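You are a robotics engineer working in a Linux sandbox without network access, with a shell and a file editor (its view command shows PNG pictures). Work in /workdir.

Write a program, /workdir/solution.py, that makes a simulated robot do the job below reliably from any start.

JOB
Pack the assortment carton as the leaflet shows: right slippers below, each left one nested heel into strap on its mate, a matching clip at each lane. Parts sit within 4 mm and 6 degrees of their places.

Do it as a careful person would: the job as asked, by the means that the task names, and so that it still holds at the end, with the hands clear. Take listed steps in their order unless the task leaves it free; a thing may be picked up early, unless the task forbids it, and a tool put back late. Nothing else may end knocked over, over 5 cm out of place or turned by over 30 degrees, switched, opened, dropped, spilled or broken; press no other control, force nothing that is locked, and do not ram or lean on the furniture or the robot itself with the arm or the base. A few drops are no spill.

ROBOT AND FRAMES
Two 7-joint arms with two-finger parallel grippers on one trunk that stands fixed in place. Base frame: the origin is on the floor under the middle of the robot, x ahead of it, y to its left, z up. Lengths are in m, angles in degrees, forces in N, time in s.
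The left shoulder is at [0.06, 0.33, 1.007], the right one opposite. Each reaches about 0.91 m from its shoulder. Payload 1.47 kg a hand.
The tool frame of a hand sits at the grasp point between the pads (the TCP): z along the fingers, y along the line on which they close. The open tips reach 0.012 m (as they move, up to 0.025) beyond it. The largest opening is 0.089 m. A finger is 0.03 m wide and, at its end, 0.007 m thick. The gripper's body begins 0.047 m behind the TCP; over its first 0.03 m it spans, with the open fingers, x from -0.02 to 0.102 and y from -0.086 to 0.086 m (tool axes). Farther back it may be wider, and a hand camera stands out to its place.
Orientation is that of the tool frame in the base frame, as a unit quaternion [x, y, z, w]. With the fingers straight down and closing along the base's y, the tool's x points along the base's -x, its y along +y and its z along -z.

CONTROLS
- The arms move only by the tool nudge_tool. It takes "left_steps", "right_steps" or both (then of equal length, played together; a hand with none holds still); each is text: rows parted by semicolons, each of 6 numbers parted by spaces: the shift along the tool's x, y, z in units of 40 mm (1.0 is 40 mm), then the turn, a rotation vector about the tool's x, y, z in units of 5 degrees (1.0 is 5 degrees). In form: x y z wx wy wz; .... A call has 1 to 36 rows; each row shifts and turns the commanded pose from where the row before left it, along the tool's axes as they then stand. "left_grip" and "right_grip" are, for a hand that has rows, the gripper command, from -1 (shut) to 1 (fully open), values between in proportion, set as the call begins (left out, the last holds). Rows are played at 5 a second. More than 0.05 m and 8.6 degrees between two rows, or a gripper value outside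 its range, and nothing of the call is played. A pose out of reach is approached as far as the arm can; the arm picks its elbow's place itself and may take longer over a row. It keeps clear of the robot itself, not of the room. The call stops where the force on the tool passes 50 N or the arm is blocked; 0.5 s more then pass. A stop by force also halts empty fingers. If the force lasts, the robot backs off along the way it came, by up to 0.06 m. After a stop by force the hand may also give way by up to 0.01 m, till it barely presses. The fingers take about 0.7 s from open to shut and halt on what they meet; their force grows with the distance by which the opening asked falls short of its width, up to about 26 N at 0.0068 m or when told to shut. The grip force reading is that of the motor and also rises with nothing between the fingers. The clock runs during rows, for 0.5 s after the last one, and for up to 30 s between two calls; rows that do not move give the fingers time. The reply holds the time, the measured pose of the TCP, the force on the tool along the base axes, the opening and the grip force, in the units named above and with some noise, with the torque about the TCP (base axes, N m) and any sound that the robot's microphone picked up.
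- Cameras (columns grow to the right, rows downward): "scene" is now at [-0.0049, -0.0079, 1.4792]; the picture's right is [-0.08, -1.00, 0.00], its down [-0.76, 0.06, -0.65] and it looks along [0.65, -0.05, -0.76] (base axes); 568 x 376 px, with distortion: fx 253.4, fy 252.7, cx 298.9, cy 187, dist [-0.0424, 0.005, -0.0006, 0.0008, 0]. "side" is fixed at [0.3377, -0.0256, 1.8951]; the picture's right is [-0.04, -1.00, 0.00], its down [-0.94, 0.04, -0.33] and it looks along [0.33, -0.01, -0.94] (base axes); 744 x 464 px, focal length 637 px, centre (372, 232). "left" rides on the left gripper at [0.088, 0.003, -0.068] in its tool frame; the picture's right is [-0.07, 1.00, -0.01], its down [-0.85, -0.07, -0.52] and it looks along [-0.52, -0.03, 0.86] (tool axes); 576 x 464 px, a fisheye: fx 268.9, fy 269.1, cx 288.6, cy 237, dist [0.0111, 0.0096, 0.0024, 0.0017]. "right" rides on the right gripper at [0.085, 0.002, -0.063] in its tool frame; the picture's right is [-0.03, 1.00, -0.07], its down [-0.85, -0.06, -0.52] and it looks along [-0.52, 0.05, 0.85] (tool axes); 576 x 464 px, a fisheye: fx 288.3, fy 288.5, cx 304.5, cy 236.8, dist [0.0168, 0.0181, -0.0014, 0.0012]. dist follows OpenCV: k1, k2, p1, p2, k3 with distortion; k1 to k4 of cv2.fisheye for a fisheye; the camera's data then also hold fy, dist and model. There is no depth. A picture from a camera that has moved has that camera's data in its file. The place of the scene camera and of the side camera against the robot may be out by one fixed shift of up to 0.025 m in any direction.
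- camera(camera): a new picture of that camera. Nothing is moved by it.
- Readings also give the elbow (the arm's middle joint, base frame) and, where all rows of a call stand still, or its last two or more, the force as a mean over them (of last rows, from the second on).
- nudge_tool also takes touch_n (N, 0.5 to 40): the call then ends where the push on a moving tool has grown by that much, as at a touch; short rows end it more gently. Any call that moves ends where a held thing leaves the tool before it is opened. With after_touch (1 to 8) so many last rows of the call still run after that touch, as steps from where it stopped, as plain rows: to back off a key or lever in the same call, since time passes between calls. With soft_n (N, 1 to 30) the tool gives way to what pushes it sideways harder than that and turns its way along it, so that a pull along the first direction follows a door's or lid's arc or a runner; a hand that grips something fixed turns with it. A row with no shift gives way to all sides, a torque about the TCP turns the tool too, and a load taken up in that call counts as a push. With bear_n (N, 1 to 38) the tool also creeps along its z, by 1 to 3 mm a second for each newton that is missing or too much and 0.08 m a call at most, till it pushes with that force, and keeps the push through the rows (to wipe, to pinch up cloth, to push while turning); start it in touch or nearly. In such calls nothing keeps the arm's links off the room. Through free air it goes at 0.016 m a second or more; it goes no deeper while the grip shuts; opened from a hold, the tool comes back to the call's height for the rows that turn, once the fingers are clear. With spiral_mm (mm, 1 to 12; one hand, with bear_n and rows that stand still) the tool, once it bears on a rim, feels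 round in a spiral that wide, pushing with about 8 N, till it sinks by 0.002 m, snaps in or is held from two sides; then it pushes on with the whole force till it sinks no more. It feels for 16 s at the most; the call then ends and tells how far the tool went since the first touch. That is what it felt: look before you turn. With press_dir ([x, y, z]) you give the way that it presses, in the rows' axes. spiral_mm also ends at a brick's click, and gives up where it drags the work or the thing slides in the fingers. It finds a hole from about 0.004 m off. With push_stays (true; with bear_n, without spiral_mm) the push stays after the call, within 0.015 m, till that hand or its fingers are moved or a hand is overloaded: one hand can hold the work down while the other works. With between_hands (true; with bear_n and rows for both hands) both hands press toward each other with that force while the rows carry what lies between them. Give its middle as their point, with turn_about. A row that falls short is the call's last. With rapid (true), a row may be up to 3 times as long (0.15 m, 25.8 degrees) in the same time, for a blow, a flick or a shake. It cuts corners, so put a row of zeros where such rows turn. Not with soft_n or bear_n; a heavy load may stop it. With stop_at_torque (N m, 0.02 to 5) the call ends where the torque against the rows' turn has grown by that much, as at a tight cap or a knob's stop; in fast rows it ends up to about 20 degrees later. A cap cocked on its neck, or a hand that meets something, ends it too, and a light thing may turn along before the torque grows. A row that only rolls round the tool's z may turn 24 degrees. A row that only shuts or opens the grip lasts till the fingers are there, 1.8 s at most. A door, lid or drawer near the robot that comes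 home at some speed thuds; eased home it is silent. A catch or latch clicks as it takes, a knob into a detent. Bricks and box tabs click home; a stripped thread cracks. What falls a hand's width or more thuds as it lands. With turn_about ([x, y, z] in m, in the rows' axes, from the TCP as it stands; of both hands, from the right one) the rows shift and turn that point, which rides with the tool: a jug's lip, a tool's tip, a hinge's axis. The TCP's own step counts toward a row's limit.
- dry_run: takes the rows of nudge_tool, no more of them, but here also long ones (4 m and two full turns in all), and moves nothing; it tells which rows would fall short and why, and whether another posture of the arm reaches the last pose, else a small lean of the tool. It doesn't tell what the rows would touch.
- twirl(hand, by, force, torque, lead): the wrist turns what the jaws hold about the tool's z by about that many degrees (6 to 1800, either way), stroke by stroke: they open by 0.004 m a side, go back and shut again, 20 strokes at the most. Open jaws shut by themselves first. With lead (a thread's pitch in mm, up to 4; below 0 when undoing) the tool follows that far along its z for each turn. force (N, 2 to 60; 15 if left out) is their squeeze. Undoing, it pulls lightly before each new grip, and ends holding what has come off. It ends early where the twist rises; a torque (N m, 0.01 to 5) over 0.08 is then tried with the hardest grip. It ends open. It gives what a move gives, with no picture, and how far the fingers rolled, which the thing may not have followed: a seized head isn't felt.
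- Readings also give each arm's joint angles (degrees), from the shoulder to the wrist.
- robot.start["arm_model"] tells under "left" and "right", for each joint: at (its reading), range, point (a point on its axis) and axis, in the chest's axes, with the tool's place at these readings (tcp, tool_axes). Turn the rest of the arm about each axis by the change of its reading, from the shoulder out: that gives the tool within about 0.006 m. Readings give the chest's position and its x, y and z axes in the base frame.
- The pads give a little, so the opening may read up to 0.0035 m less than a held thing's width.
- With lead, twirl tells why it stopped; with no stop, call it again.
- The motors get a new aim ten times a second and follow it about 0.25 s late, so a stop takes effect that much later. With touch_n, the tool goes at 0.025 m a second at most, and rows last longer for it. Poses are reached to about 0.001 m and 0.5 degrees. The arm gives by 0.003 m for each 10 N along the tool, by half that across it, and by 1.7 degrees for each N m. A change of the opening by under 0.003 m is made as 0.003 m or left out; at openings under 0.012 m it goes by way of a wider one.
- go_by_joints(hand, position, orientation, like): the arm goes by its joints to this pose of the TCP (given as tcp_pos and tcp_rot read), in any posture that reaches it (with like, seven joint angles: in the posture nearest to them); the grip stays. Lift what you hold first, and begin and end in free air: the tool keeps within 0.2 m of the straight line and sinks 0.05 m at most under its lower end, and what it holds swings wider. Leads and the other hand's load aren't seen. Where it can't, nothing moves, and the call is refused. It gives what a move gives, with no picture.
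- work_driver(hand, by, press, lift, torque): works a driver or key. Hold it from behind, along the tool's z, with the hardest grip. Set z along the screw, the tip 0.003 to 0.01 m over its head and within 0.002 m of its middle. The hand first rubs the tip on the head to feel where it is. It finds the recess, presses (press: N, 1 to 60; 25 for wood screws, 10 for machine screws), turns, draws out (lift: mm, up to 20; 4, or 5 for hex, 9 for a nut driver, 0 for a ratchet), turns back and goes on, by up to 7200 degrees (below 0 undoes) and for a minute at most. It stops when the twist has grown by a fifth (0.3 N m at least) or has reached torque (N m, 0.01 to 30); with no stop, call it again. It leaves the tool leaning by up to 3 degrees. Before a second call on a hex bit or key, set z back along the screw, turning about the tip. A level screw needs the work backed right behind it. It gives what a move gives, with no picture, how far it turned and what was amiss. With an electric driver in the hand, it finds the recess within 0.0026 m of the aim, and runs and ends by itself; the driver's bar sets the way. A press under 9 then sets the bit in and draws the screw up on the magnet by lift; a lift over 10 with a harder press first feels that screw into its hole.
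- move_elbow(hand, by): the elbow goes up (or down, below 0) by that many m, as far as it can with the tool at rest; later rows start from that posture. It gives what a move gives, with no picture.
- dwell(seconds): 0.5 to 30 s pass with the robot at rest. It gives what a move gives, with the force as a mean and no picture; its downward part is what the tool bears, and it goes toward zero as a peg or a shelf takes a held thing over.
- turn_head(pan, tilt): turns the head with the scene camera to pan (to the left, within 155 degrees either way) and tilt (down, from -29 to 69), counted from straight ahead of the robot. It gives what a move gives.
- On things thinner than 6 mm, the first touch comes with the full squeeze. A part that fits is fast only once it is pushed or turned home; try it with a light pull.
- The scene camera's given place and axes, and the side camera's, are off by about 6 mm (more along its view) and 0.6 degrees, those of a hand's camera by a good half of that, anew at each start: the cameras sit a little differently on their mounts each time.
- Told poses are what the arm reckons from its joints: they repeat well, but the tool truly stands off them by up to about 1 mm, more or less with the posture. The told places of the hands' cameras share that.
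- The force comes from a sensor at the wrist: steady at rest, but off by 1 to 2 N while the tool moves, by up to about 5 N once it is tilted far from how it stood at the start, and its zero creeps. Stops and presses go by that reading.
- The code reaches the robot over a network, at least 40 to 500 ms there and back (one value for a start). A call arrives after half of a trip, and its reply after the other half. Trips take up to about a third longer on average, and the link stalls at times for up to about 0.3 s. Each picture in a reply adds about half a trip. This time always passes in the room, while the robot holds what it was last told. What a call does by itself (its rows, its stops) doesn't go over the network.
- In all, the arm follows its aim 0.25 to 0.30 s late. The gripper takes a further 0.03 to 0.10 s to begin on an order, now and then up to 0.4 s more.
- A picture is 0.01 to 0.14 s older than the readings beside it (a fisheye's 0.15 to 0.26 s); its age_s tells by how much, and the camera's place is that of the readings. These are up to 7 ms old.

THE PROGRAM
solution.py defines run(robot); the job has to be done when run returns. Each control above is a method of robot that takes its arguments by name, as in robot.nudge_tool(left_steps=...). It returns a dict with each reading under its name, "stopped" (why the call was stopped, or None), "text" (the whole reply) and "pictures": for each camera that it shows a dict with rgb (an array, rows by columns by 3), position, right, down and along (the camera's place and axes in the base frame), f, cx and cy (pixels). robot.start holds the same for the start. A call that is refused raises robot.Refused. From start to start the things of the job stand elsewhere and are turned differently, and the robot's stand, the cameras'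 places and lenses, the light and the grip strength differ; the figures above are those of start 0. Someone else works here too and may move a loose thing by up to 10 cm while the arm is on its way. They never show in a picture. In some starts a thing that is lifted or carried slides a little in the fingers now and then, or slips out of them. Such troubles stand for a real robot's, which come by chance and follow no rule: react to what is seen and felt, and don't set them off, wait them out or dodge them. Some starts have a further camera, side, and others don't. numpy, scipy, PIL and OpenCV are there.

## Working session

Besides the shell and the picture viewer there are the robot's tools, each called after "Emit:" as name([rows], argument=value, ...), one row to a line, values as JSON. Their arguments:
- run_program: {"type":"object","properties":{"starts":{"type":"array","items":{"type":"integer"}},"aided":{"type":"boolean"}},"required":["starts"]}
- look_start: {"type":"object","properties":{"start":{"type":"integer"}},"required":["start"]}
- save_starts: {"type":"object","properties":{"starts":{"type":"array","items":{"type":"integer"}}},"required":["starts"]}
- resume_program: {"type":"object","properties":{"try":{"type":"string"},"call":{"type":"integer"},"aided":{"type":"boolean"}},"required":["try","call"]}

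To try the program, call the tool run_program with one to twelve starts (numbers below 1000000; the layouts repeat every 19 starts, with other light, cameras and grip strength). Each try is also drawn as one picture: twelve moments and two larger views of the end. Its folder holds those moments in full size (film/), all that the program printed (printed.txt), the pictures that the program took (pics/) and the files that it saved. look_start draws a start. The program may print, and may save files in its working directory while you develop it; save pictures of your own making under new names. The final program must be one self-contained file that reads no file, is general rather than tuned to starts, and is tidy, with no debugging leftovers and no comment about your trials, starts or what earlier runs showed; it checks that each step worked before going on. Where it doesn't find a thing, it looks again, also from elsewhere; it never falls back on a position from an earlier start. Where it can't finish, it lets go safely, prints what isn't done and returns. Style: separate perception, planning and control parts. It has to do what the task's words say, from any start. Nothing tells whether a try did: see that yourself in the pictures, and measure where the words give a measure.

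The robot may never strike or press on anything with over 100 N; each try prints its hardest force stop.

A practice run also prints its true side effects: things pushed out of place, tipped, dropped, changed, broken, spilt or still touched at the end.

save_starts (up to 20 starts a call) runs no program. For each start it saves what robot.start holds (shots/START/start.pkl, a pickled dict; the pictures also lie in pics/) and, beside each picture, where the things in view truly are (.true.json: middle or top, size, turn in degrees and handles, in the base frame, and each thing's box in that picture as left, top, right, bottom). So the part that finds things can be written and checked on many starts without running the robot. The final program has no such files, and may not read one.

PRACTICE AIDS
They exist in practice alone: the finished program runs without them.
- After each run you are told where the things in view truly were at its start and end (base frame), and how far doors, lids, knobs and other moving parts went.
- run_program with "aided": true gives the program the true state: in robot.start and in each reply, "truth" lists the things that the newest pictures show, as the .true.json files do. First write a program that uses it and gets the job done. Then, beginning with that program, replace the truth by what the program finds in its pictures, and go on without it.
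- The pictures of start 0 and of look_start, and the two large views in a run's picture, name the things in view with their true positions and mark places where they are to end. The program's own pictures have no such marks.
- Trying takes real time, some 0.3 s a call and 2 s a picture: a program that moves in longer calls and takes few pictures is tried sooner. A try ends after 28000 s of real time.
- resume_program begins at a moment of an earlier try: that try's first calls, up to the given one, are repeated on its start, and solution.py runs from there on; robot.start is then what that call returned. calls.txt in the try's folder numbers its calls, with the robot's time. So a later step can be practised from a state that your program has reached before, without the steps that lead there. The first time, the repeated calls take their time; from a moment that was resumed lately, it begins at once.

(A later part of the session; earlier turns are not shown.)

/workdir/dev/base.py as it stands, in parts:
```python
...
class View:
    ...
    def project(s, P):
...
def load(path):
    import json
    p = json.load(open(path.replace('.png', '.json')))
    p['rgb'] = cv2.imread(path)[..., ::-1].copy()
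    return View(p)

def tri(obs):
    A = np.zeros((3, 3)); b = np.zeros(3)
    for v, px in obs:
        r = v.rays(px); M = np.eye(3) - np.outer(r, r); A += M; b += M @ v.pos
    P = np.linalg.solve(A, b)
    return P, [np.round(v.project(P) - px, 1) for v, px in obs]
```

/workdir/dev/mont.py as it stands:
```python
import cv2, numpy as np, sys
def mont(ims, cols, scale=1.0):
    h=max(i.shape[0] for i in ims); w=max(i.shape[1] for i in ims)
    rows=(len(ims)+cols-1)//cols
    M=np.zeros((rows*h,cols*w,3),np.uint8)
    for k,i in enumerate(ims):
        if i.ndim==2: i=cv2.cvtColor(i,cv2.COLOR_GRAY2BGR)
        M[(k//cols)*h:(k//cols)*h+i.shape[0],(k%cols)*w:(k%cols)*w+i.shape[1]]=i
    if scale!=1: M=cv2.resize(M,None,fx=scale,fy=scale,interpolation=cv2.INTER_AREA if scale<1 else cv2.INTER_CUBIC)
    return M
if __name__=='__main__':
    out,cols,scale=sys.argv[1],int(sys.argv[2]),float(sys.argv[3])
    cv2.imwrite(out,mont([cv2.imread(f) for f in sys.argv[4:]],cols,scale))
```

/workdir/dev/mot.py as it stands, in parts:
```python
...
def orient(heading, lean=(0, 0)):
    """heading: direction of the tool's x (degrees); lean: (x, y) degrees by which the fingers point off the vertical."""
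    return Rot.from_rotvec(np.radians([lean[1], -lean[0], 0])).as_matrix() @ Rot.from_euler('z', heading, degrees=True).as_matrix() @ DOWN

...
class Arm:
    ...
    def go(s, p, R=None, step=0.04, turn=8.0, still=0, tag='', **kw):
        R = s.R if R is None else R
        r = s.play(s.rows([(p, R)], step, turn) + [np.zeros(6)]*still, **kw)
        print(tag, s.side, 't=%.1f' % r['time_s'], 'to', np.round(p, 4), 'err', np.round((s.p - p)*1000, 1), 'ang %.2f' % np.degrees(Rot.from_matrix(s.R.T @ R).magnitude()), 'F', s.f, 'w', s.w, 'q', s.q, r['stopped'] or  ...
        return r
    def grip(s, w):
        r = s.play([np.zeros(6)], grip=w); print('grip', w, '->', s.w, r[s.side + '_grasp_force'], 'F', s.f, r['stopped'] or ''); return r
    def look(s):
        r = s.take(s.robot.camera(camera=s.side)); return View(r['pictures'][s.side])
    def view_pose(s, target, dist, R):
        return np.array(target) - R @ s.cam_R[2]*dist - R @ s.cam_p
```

View /workdir/v/a.png

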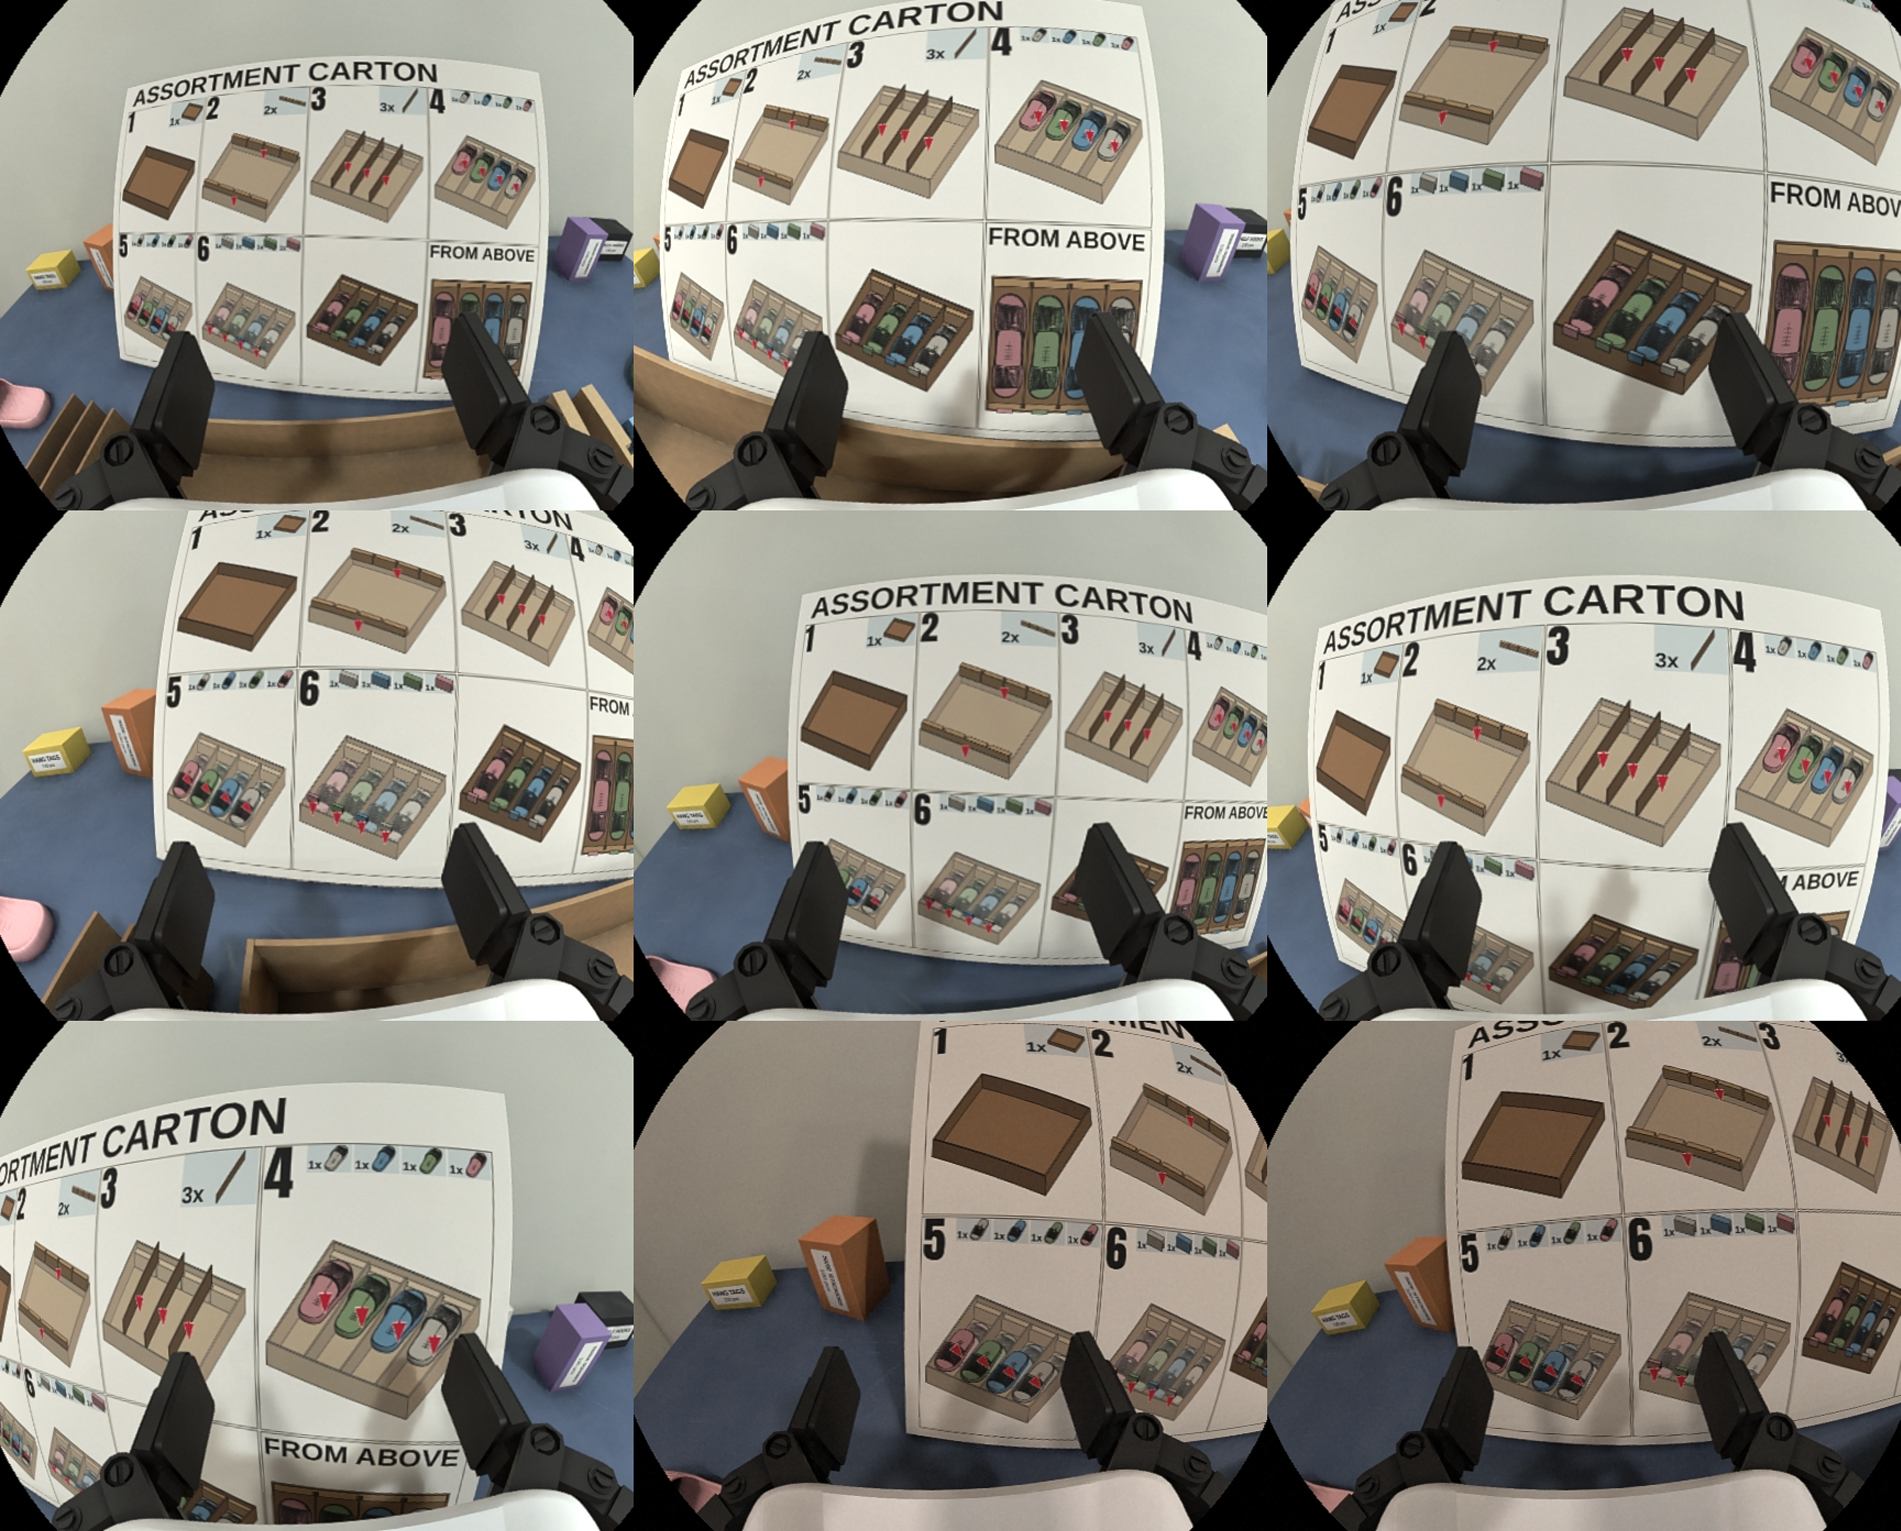

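```bash
cd /workdir && P=runs/003_start0/pics; python3 dev/mont.py v/a.png 3 1.1 $P/{008,011,013}_right.png $P/{048,051,056}_left.png
cat > dev/leaf0.py <<'E'
import sys; sys.path.insert(0,'dev')
from base import *
from scipy.optimize import minimize
P='runs/003_start0/pics/'
V=[load(P+n+'_right.png') for n in ['016','018','020','023','025','028','030']]
# grid crossings
def px(k,x,y): return ((x-(k%3)*633.6)/1.1,(y-(k//3)*510.4)/1.1)
a=tri([(V[0],px(0,305,234)),(V[1],px(1,829,220)),(V[2],px(2,1551,163)),(V[3],px(3,457,674)),(V[4],px(4,1057,798)),(V[5],px(5,1540,859))]);print(a)
b=tri([(V[0],px(0,428,238)),(V[1],px(1,985,221)),(V[2],px(2,1765,173)),(V[3],px(3,587,688)),(V[4],px(4,1184,802)),(V[5],px(5,1728,867))]);print(b)
c=tri([(V[0],px(0,308,87)),(V[1],px(1,844,39)),(V[4],px(4,1058,612)),(V[5],px(5,1543,624))]);print(c)
d=tri([(V[0],px(0,197,233)),(V[1],px(1,726,225)),(V[2],px(2,1384,174)),(V[3],px(3,298,668)),(V[4],px(4,912,790))]);print(d)
ex=b[0]-d[0]; ex/=np.linalg.norm(ex); ey=a[0]-c[0]; ey-=ex*(ex@ey); ey/=np.linalg.norm(ey); print(ex,ey,np.cross(ex,ey))
np.save('dev/leaf0.npy',np.array([a[0],ex,ey]))
E
python3 dev/leaf0.py
```

```text
(array([ 0.96618672, -0.0389198 ,  0.8703137 ]), [array([-0.9,  1.1]), array([ 0.1, -0.9]), array([1.8, 0.9]), array([ 0.7, -0.4]), array([-0.5, -1. ]), array([-0.5,  0.4])])
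(array([ 0.94578838, -0.1460888 ,  0.87124187]), [array([0.5, 0.8]), array([ 1.6, -1.8]), array([ 3.2, -0.2]), array([0.7, 1.3]), array([ 0.1, -1.9]), array([-6.1,  1.4])])
(array([ 1.03182119, -0.04951502,  0.99391174]), [array([-0.1, -1.4]), array([0.4, 0.9]), array([0.4, 0.3]), array([-0.8,  0.8])])
(array([0.9852514 , 0.0688217 , 0.87023754]), [array([-1.3,  0.7]), array([-1. , -2.4]), array([2.8, 1.3]), array([ 0.5, -0. ]), array([0.1, 0.9])])
[-0.18060384 -0.98354518  0.00459636] [-0.46656226  0.08155684 -0.88072024] [ 0.86585328 -0.16120595 -0.47361454]
```

View /workdir/v/a.png

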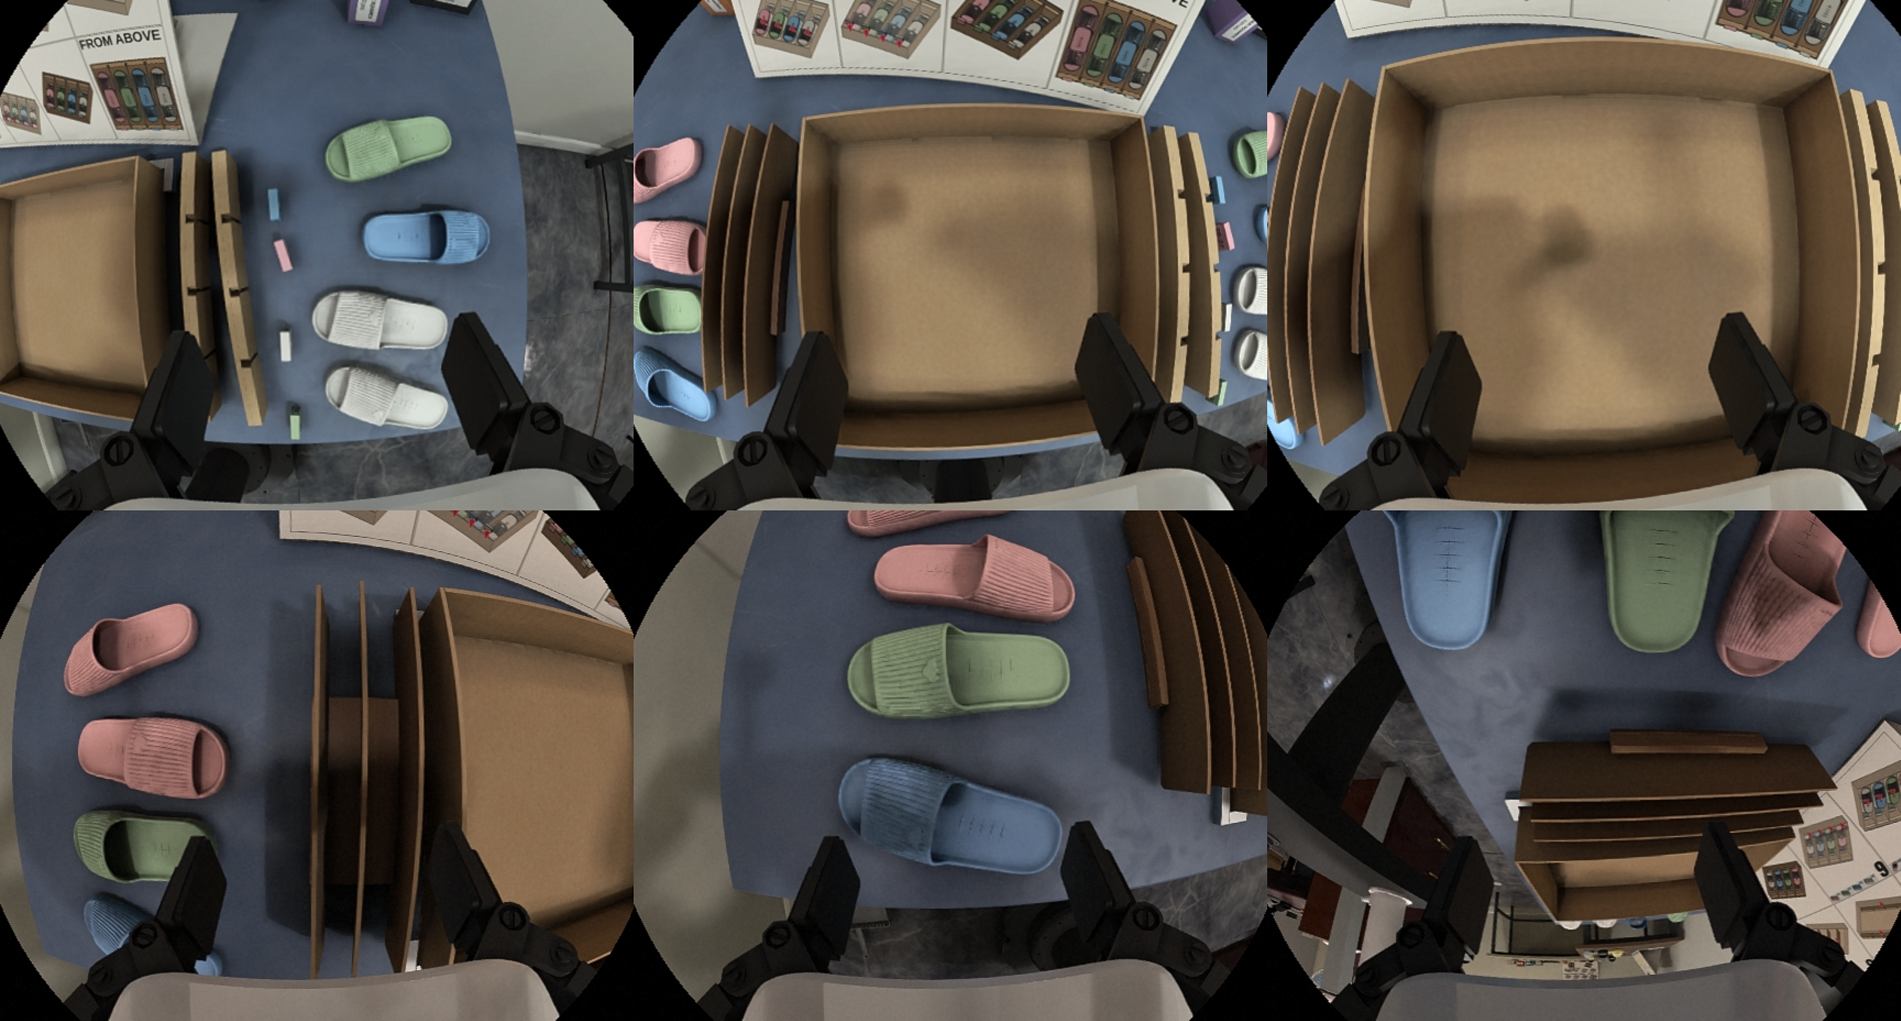

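```bash
cd /workdir && cat > dev/leaf1.py <<'E'
import sys; sys.path.insert(0,'dev')
from base import *
from mont import mont
P='runs/003_start0/pics/'
o,ex,ey=np.load('dev/leaf0.npy')
def rect(v,u0,v0,w=0.12,h=0.14,res=0.00018):
    U,W=np.meshgrid(np.arange(u0,u0+w,res),np.arange(v0,v0+h,res))
    px=v.project(o+U[...,None]*ex+W[...,None]*ey).astype(np.float32)
    return cv2.remap(v.rgb[...,::-1],px[...,0],px[...,1],cv2.INTER_LANCZOS4)
ims=[rect(load(P+'018_right.png'),0.105,0),rect(load(P+'020_right.png'),0.105,0),rect(load(P+'020_right.png'),-0.005,0),rect(load(P+'030_right.png'),0.105,-0.14),rect(load(P+'037_left.png'),-0.22,0),rect(load(P+'023_right.png'),-0.115,0)]
M=mont(ims,3); M=(255*(M/255.)**0.75).astype(np.uint8)
cv2.imwrite('v/a.png',M)
E
python3 dev/leaf1.py
```

```text
(no output)
```

View /workdir/v/a.png

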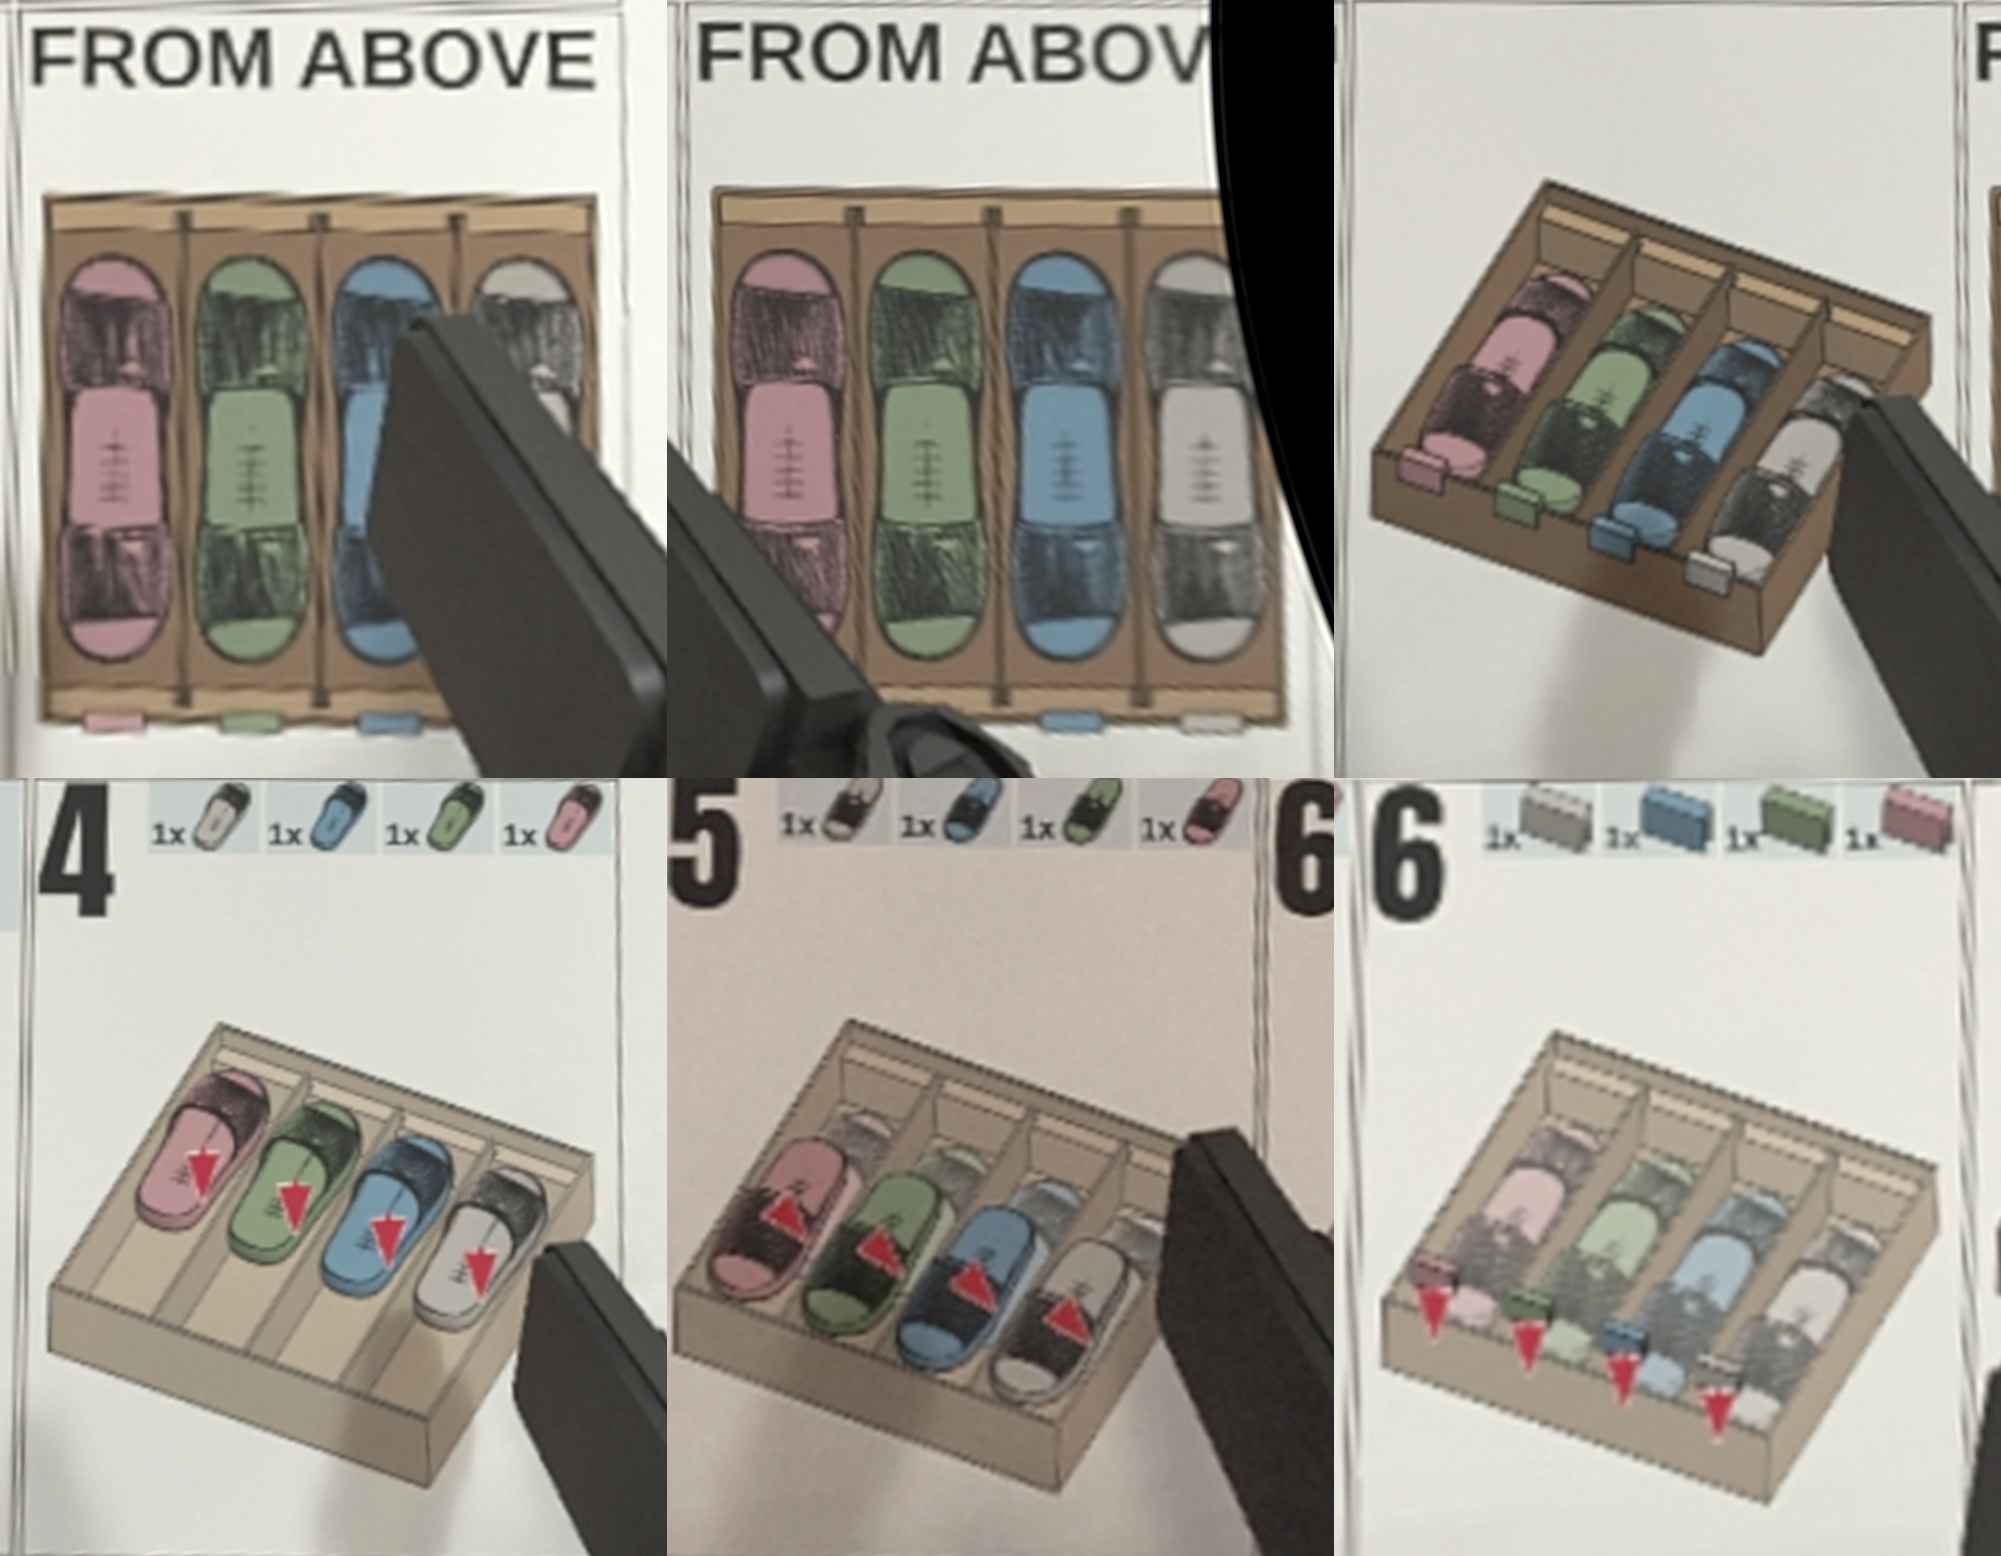

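```bash
cd /workdir && cat > dev/ex2.py <<'E'

def cam_orient(az, el):
    """camera looks toward azimuth az, el degrees below the horizon, camera on top of the tool"""
    a = 90 - el + 31
    return orient(az, (a*np.cos(np.radians(az)), a*np.sin(np.radians(az))))
def cam_under(az, el):
    a = 90 - el - 31
    return orient(az + 180, (a*np.cos(np.radians(az)), a*np.sin(np.radians(az))))

def run(robot):
    np.set_printoptions(suppress=True, linewidth=200)
    L, R = Arm(robot, 'left'), Arm(robot, 'right')
    first = abs(R.p[0] - 0.4349) < 1e-3
    L.go((0.45, 0.4, 1.05), orient(0, (20, 0)))
    R.go((0.5, -0.3, 1.05), orient(0, (20, 0)))
    def shot(A, t, d, O, up=0.0, zmin=0.83):
        p = A.view_pose(t, d, O) + O @ A.cam_R[1]*up*d
        if p[0] > 0.43: p[2] = max(p[2], zmin)
        A.go(p, O, still=3); A.look()
    if first:
        # the fingers, seen by the other hand
        R.go((0.42, -0.02, 0.95), orient(-90), still=2)
        O = cam_under(-90, 10)
        shot(L, (0.42, -0.02, 0.97), 0.2, O, 0.0)
        for w in (0.07, 0.05, 0.03, 0.015, 0.0):
            R.grip(w); R.go(R.p, still=2); L.look(); R.look()
        R.go((0.42, -0.02, 0.95), orient(0), still=2); L.look()
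        R.grip(0.089)
        L.go((0.45, 0.4, 1.05), orient(0, (20, 0)))
        o = np.array([0.96618672, -0.0389198, 0.8703137]); ex = np.array([-0.1806, -0.9835, 0.0046]); ey = np.array([-0.4666, 0.0816, -0.8807])
        t = o + 0.162*ex + 0.082*ey
        R.go((0.7, -0.2, 0.95), orient(0, (60, 0)))
        for az, el, d, up in [(-10, 52, 0.135, 0.25), (-10, 48, 0.14, 0.2), (0, 52, 0.14, 0.25), (-20, 52, 0.14, 0.25), (-10, 60, 0.14, 0.3)]:
            shot(R, t, d, cam_orient(az, el), up, 0.815)
        R.go((0.7, -0.2, 0.95), orient(0, (30, 0)))
        for h, l, p in [(0, (31, 0), (0.66, -0.04, 0.95)), (90, (0, 25), (0.66, -0.08, 0.95)), (170, (0, 0), (0.66, -0.06, 0.93)), (170, (25, 0), (0.66, -0.06, 0.93)), (-90, (10, -20), (0.62, -0.04, 0.95)), (0, (10, 0), (0.6, -0.04, 0.92))]:
            R.go(p, orient(h, l), still=3); R.look()
        return
    t = (0.507, -0.512, 0.76)
    shot(R, t, 0.19, cam_orient(-17, 90), 0.1)
    for az in (-17, -62, -107, -152, 118, 73, 28):
        shot(R, t, 0.18, cam_under(az + 180, 59), 0.1)
        shot(R, t, 0.19, cam_under(az + 180, 35), 0.1)
    for az in (28, -17, -62):
        for el in (59, 30, 8):
            shot(R, t, 0.18, cam_under(az, el), 0.0, 0.82)
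        R.go(R.p + [0, 0, .08], orient(az + 180))
    R.go((0.55, -0.4, 0.95), orient(0, (20, 0)))
    for t in [(0.58, -0.33, 0.78), (0.667, -0.325, 0.78)]:
        shot(R, t, 0.16, cam_orient(0, 90), 0.1)
    for t, az in [((0.6, -0.36, 0.77), 90), ((0.6, -0.30, 0.77), -90)]:
        shot(R, t, 0.16, cam_under(az, 59), 0.1)
        shot(R, t, 0.16, cam_under(az, 40), 0.1)
    R.go((0.55, -0.4, 0.95), orient(170))
    for el in (50, 25, 12):
        shot(R, (0.567, -0.396, 0.752), 0.15, cam_under(-20, el), 0.0, 0.812)
    R.go((0.55, -0.4, 0.95), orient(0, (20, 0)))
    for h, l, p in [(0, (31, 0), (0.66, -0.1, 0.95)), (90, (0, 25), (0.66, -0.14, 0.95)), (170, (0, 0), (0.66, -0.12, 0.93)), (170, (25, 0), (0.66, -0.12, 0.93)), (-90, (10, -20), (0.62, -0.1, 0.95)), (0, (10, 0), (0.6, -0.1, 0.92))]:
        R.go(p, orient(h, l), still=3); R.look()
E
cat dev/base.py dev/mot.py dev/ex2.py > solution.py
```

```text
(no output)
```

Emit:
run_program(starts=[0,2])

```text
start 0: the program ran to its end; ended at 109 s after 54 calls; force stops 0; side effects: none; picture: runs/004_start0/film.png
truly, at the start (base frame, m): slotted end piece middle [0.682, -0.245, 0.759], turned -1.0 degrees; slotted end piece middle [0.679, -0.291, 0.759], turned 3.0 degrees; card divider middle [0.717, 0.208, 0.77], turned 170.0 degrees; card divider middle [0.712, 0.182, 0.77], turned 170.0 degrees; card divider middle [0.707, 0.156, 0.77], turned 170.0 degrees; small pink right-foot slipper middle [0.841, 0.352, 0.759], turned 7.0 degrees; small pink left-foot slipper middle [0.743, 0.322, 0.759], turned 169.0 degrees; pink size clip middle [0.712, -0.343, 0.749], turned 15.0 degrees; small green right-foot slipper middle [0.831, -0.468, 0.759], turned 14.0 degrees; small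 green left-foot slipper middle [0.665, 0.34, 0.759], turned -1.0 degrees; green size clip middle [0.519, -0.34, 0.749], turned -4.0 degrees; small blue right-foot slipper middle [0.723, -0.505, 0.759], turned 178.0 degrees; small blue left-foot slipper middle [0.567, 0.353, 0.759], turned -17.0 degrees; blue size clip middle [0.767, -0.336, 0.749], turned 2.0 degrees; small white right-foot slipper middle [0.633, -0.444, 0.759], turned -12.0 degrees; small white left-foot slipper middle [0.538, -0.449, 0.759], turned -23.0 degrees
truly, at the end (base frame, m): slotted end piece middle [0.682, -0.245, 0.759], turned -1.0 degrees; slotted end piece middle [0.679, -0.291, 0.759], turned 3.0 degrees; card divider middle [0.717, 0.208, 0.77], turned 170.0 degrees; card divider middle [0.712, 0.182, 0.77], turned 170.0 degrees; card divider middle [0.707, 0.156, 0.77], turned 170.0 degrees; small pink right-foot slipper middle [0.841, 0.352, 0.759], turned 7.0 degrees; small pink left-foot slipper middle [0.743, 0.322, 0.759], turned 169.0 degrees; pink size clip middle [0.712, -0.343, 0.749], turned 15.0 degrees; small green right-foot slipper middle [0.831, -0.468, 0.759], turned 14.0 degrees; small green left-foot slipper middle [0.665, 0.34, 0.759], turned -1.0 degrees; green size clip middle [0.519, -0.34, 0.749], turned -4.0 degrees; small blue right-foot slipper middle [0.723, -0.505, 0.759], turned 178.0 degrees; small blue left-foot slipper middle [0.567, 0.353, 0.759], turned -17.0 degrees; blue size clip middle [0.767, -0.336, 0.749], turned 2.0 degrees; small white right-foot slipper middle [0.633, -0.444, 0.759], turned -12.0 degrees; small white left-foot slipper middle [0.538, -0.449, 0.759], turned -23.0 degrees
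3] err [0. 0. 0.] ang 0.00 F [ 0.3 -0.1  0.3] w 0.0148 q [27.6, 2.2, 13.5, 117.3, -0.6, 60.9, 131.2]  
grip 0.0 -> 0.0 21.3 F [ 0.2 -0.1  0.1] 
 right t=42.1 to [ 0.4185 -0.0195  0.9493] err [0. 0. 0.] ang 0.00 F [ 0.1 -0.1  0.2] w 0.0 q [27.6, 2.2, 13.5, 117.3, -0.6, 60.9, 131.2]  
 right t=47.3 to [ 0.42 -0.02  0.95] err [-0.5 -0.7 -0.2] ang 0.11 F [0.4 0.2 0.1] w 0.0 q [25.7, 1.9, 15.2, 117.7, -0.6, 60.4, 41.1]  
grip 0.089 -> 0.0884 0.1 F [0.5 0.1 0.1] 
 left t=54.3 to [0.45 0.4  1.05] err [-1.   0.7 -1.6] ang 0.51 F [-0.1  0.2 -0.2] w 0.0888 q [17.2, -34.9, -24.2, 138.5, -14.2, 54.7, 1.2]  
 right t=57.9 to [ 0.7  -0.2   0.95] err [-0.4  1.6  0. ] ang 0.16 F [ 1.6 -0.2  3. ] w 0.0884 q [14.8, 18.4, -5.3, 109.0, -131.5, 10.2, 138.5]  
 right t=60.4 to [ 0.8221 -0.1668  0.815 ] err [0.9 0.4 3.1] ang 0.28 F [ 1.8 -0.3  7.3] w 0.0884 q [17.2, 53.5, -2.2, 79.4, -127.6, 29.9, 143.3]  
 right t=62.9 to [ 0.8243 -0.1673  0.815 ] err [0.2 0.6 2.3] ang 0.36 F [ 0.5 -0.7  9.8] w 0.0888 q [18.1, 54.3, -2.4, 80.3, -132.4, 34.6, 148.6]  
 right t=65.8 to [ 0.815  -0.1801  0.815 ] err [4.9 2.6 5.2] ang 1.32 F [ 9.1  3.4 10.5] w 0.0884 q [12.4, 51.7, 0.4, 81.3, -150.0, 25.5, 157.3]  
 right t=69.2 to [ 0.8239 -0.1522  0.815 ] err [-1.7 -7.6  0.4] ang 0.88 F [ 2.2 -4.3 15.6] w 0.0888 q [20.9, 55.9, -2.9, 76.7, -109.9, 37.2, 132.8]  
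 right t=72.2 to [ 0.8115 -0.1641  0.815 ] err [ 5.1 -0.6  3.3] ang 1.56 F [14.2 -1.5 14.2] w 0.0876 q [15.9, 52.4, -1.9, 78.8, -112.7, 23.7, 129.4]  
 right t=76.0 to [ 0.7  -0.2   0.95] err [ -3.9   2.4 -10.1] ang 2.31 F [ 1.  -0.1  1.5] w 0.0884 q [-14.9, 22.5, 30.3, 105.7, -33.5, 30.1, 34.7]  
 right t=78.7 to [ 0.66 -0.04  0.95] err [-0.3  0.1 -0.4] ang 0.36 F [1.3 0.4 1.5] w 0.0884 q [5.7, 24.9, 26.8, 99.1, -43.3, 37.8, 57.8]  
 right t=84.3 to [ 0.66 -0.08  0.95] err [ 0.3 -0.1  0. ] ang 0.16 F [ 0.4  0.  -0.6] w 0.0884 q [-27.1, 48.9, 63.9, 81.6, -22.0, 62.0, -59.2]  
 right t=89.3 to [ 0.66 -0.06  0.93] err [-0.5 -0.1 -0.3] ang 0.42 F [ 0.2 -0.1  0.3] w 0.0884 q [-6.9, 54.3, 59.9, 63.4, -45.2, 83.8, -125.7]  
 right t=92.3 to [ 0.66 -0.06  0.93] err [-0.2  0.2  0.2] ang 0.36 F [1.3 0.  1.1] w 0.0884 q [-21.0, 40.8, 62.2, 95.7, -62.5, 53.7, -107.5]  
 right t=102.9 to [ 0.62 -0.04  0.95] err [-0.2 -0.7  0.5] ang 0.29 F [ 0.4 -0.1  1.4] w 0.0884 q [20.1, 37.8, 23.4, 70.5, -36.1, 81.9, 137.6]  
 right t=107.9 to [ 0.6  -0.04  0.92] err [-0.3  0.  -0.4] ang 0.19 F [0.9 0.  0.5] w 0.0884 q [-6.1, 30.5, 44.2, 95.1, -31.7, 57.1, 48.7]

start 2: the program ran to its end; ended at 164 s after 89 calls; force stops 0; side effects: none; picture: runs/004_start2/film.png
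truly, at the start (base frame, m): slotted end piece middle [0.664, -0.294, 0.763], turned -6.0 degrees; slotted end piece middle [0.669, -0.353, 0.763], turned -6.0 degrees; card divider middle [0.734, 0.141, 0.774], turned 172.0 degrees; card divider middle [0.73, 0.114, 0.774], turned 172.0 degrees; card divider middle [0.711, 0.069, 0.769], turned 175.0 degrees; small pink right-foot slipper middle [0.507, -0.512, 0.763], turned -17.0 degrees; small pink left-foot slipper middle [0.774, 0.267, 0.763], turned -178.0 degrees; pink size clip middle [0.769, -0.398, 0.752], turned 11.0 degrees; small green right-foot slipper middle [0.706, -0.503, 0.763], turned 173.0 degrees; small green left-foot slipper middle [0.585, 0.276, 0.763], turned -14.0 degrees; green size clip middle [0.567, -0.396, 0.752], turned -20.0 degrees; small blue right-foot slipper middle [0.599, -0.505, 0.763], turned -179.0 degrees; small blue left-foot slipper middle [0.684, 0.285, 0.763], turned 171.0 degrees; blue size clip middle [0.619, -0.402, 0.752], turned -174.0 degrees; small white right-foot slipper middle [0.925, -0.391, 0.763], turned -33.0 degrees; small white left-foot slipper middle [0.88, 0.245, 0.763], turned 13.0 degrees
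truly, at the end (base frame, m): slotted end piece middle [0.664, -0.294, 0.763], turned -6.0 degrees; slotted end piece middle [0.669, -0.353, 0.763], turned -6.0 degrees; card divider middle [0.734, 0.141, 0.774], turned 172.0 degrees; card divider middle [0.73, 0.114, 0.774], turned 172.0 degrees; card divider middle [0.711, 0.069, 0.769], turned 175.0 degrees; small pink right-foot slipper middle [0.507, -0.512, 0.763], turned -17.0 degrees; small pink left-foot slipper middle [0.774, 0.267, 0.763], turned -178.0 degrees; pink size clip middle [0.769, -0.398, 0.752], turned 11.0 degrees; small green right-foot slipper middle [0.706, -0.503, 0.763], turned 173.0 degrees; small green left-foot slipper middle [0.585, 0.276, 0.763], turned -14.0 degrees; green size clip middle [0.567, -0.396, 0.752], turned -20.0 degrees; small blue right-foot slipper middle [0.599, -0.505, 0.763], turned -179.0 degrees; small blue left-foot slipper middle [0.684, 0.285, 0.763], turned 171.0 degrees; blue size clip middle [0.619, -0.402, 0.752], turned -174.0 degrees; small white right-foot slipper middle [0.925, -0.391, 0.763], turned -33.0 degrees; small white left-foot slipper middle [0.88, 0.245, 0.763], turned 13.0 degrees
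, -15.3]  
 right t=102.2 to [ 0.5075 -0.3221  0.8343] err [-0.6 -0.3 -0.2] ang 0.43 F [0.1 0.  0.3] w 0.0888 q [-15.2, 1.6, 20.4, 156.9, 17.2, -9.5, -12.7]  
 right t=104.2 to [ 0.5945 -0.3171  0.8343] err [ 0.4 -0.5 -0.7] ang 0.43 F [0.3 0.1 0.4] w 0.0888 q [9.7, 14.2, -4.7, 138.9, 20.3, -3.8, -15.2]  
 right t=108.8 to [ 0.6079 -0.3259  0.8539] err [-0.5  0.2 -0.4] ang 0.16 F [-0.3  0.3  0. ] w 0.0888 q [36.7, 28.1, -41.1, 106.9, 22.9, 53.5, 75.0]  
 right t=111.0 to [ 0.6079 -0.355   0.8604] err [-0.3 -0.2  0.7] ang 0.36 F [0.  0.1 0.3] w 0.0888 q [20.3, 28.1, -34.7, 103.1, 38.7, 63.4, 57.5]  
 right t=117.4 to [ 0.5921 -0.3341  0.8539] err [ 0.6 -0.2 -0.2] ang 0.53 F [0.  0.3 0.2] w 0.0888 q [10.9, 20.1, -12.3, 110.9, 5.6, 49.9, -94.6]  
 right t=119.5 to [ 0.5921 -0.305   0.8604] err [0.1 0.2 0.3] ang 0.31 F [ 0.1  0.5 -0.2] w 0.0888 q [24.2, 21.8, -16.4, 108.8, -15.7, 54.1, -71.4]  
 right t=124.3 to [ 0.55 -0.4   0.95] err [-0.2 -0.5  0.2] ang 0.23 F [0.5 0.4 0.1] w 0.0888 q [-81.5, 42.3, 91.3, 110.0, -44.0, 76.2, -146.8]  
 right t=126.4 to [ 0.5776 -0.4062  0.8228] err [ 0.3  0.6 -0.7] ang 0.26 F [0.1 0.4 0.5] w 0.0888 q [-73.7, 46.0, 73.0, 119.4, -62.4, 52.6, -127.1]  
 right t=128.6 to [ 0.5483 -0.3956  0.8219] err [0.1 0.3 0.5] ang 0.25 F [0.4 0.2 0.4] w 0.0888 q [-82.8, 31.6, 72.7, 138.3, -103.6, 29.3, -86.8]  
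 right t=130.5 to [ 0.534  -0.3903  0.8161] err [ 0.1 -0.2  0. ] ang 0.20 F [0.5 0.2 0.4] w 0.0888 q [-85.9, 32.7, 76.3, 145.6, -133.7, 37.8, -59.2]  
 right t=136.1 to [ 0.55 -0.4   0.95] err [-0.5 -0.2 -0.5] ang 0.18 F [0.6 0.2 0.1] w 0.0888 q [-101.8, 42.7, 102.2, 129.4, -55.6, 51.4, 29.6]  
 right t=138.9 to [ 0.66 -0.1   0.95] err [-1.1  0.6  0.9] ang 0.28 F [0.4 0.1 0.4] w 0.0888 q [-32.2, 35.8, 67.4, 104.5, -67.7, 47.4, 65.6]  
 right t=143.8 to [ 0.66 -0.14  0.95] err [ 0.2 -0.9  0.3] ang 0.15 F [0.2 0.5 0.5] w 0.0888 q [-40.5, 66.4, 87.1, 83.1, -47.3, 73.6, -50.6]  
 right t=148.0 to [ 0.66 -0.12  0.93] err [0.5 0.  0.5] ang 0.35 F [0.  0.1 0.1] w 0.0888 q [-21.4, 64.4, 82.9, 69.8, -63.6, 92.7, -122.9]  
 right t=150.2 to [ 0.66 -0.12  0.93] err [-0.8  0.5 -0.9] ang 0.23 F [0.1 0.  0.3] w 0.0888 q [-39.0, 59.9, 86.8, 101.1, -83.3, 69.8, -105.3]  
 right t=159.5 to [ 0.62 -0.1   0.95] err [ 0.4 -0.2  0.4] ang 0.11 F [0.  0.5 0.1] w 0.0888 q [-10.2, 43.3, 61.7, 80.9, -58.1, 88.4, 144.8]  
 right t=163.7 to [ 0.6  -0.1   0.92] err [ 0.3 -0.3  0. ] ang 0.42 F [0.2 0.3 0.3] w 0.0888 q [-35.3, 52.0, 82.2, 99.7, -62.1, 72.7, 60.2]
```

```bash
cd /workdir; P=runs/004_start0/pics; ls $P | grep png | tr '\n' ' '; L=($(ls $P/*_left.png)); R=($(ls $P/*_right.png)); python3 dev/mont.py v/a.png 3 1.0 ${L[1]} ${L[3]} ${L[6]} ${L[7]} ${R[2]} ${R[5]};  P=runs/004_start2/pics; ls $P | grep png | tr '\n' ' '; R=($(ls $P/*_right.png)); python3 dev/mont.py v/b.png 6 0.55 ${R[@]:1:24}
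```

```text
000_left.png 000_right.png 000_scene.png 000_side.png 008_left.png 011_left.png 012_right.png 016_left.png 017_right.png 021_left.png 022_right.png 025_left.png 026_right.png 030_left.png 031_right.png 034_left.png 041_right.png 043_right.png 046_right.png 048_right.png 051_right.png 055_right.png 058_right.png 061_right.png 063_right.png 067_right.png 070_right.png 000_left.png 000_right.png 000_scene.png 000_side.png 006_right.png 009_right.png 011_right.png 014_right.png 016_right.png 019_right.png 021_right.png 024_right.png 026_right.png 030_right.png 032_right.png 035_right.png 037_right.png 040_right.png 042_right.png 045_right.png 047_right.png 049_right.png 053_right.png 055_right.png 058_right.png 063_right.png 065_right.png 068_right.png 073_right.png 075_right.png 078_right.png 080_right.png 083_right.png 085_right.png 089_right.png 091_right.png 093_right.png 097_right.png 100_right.png 102_right.png 104_right.png 108_right.png 110_right.png 
```

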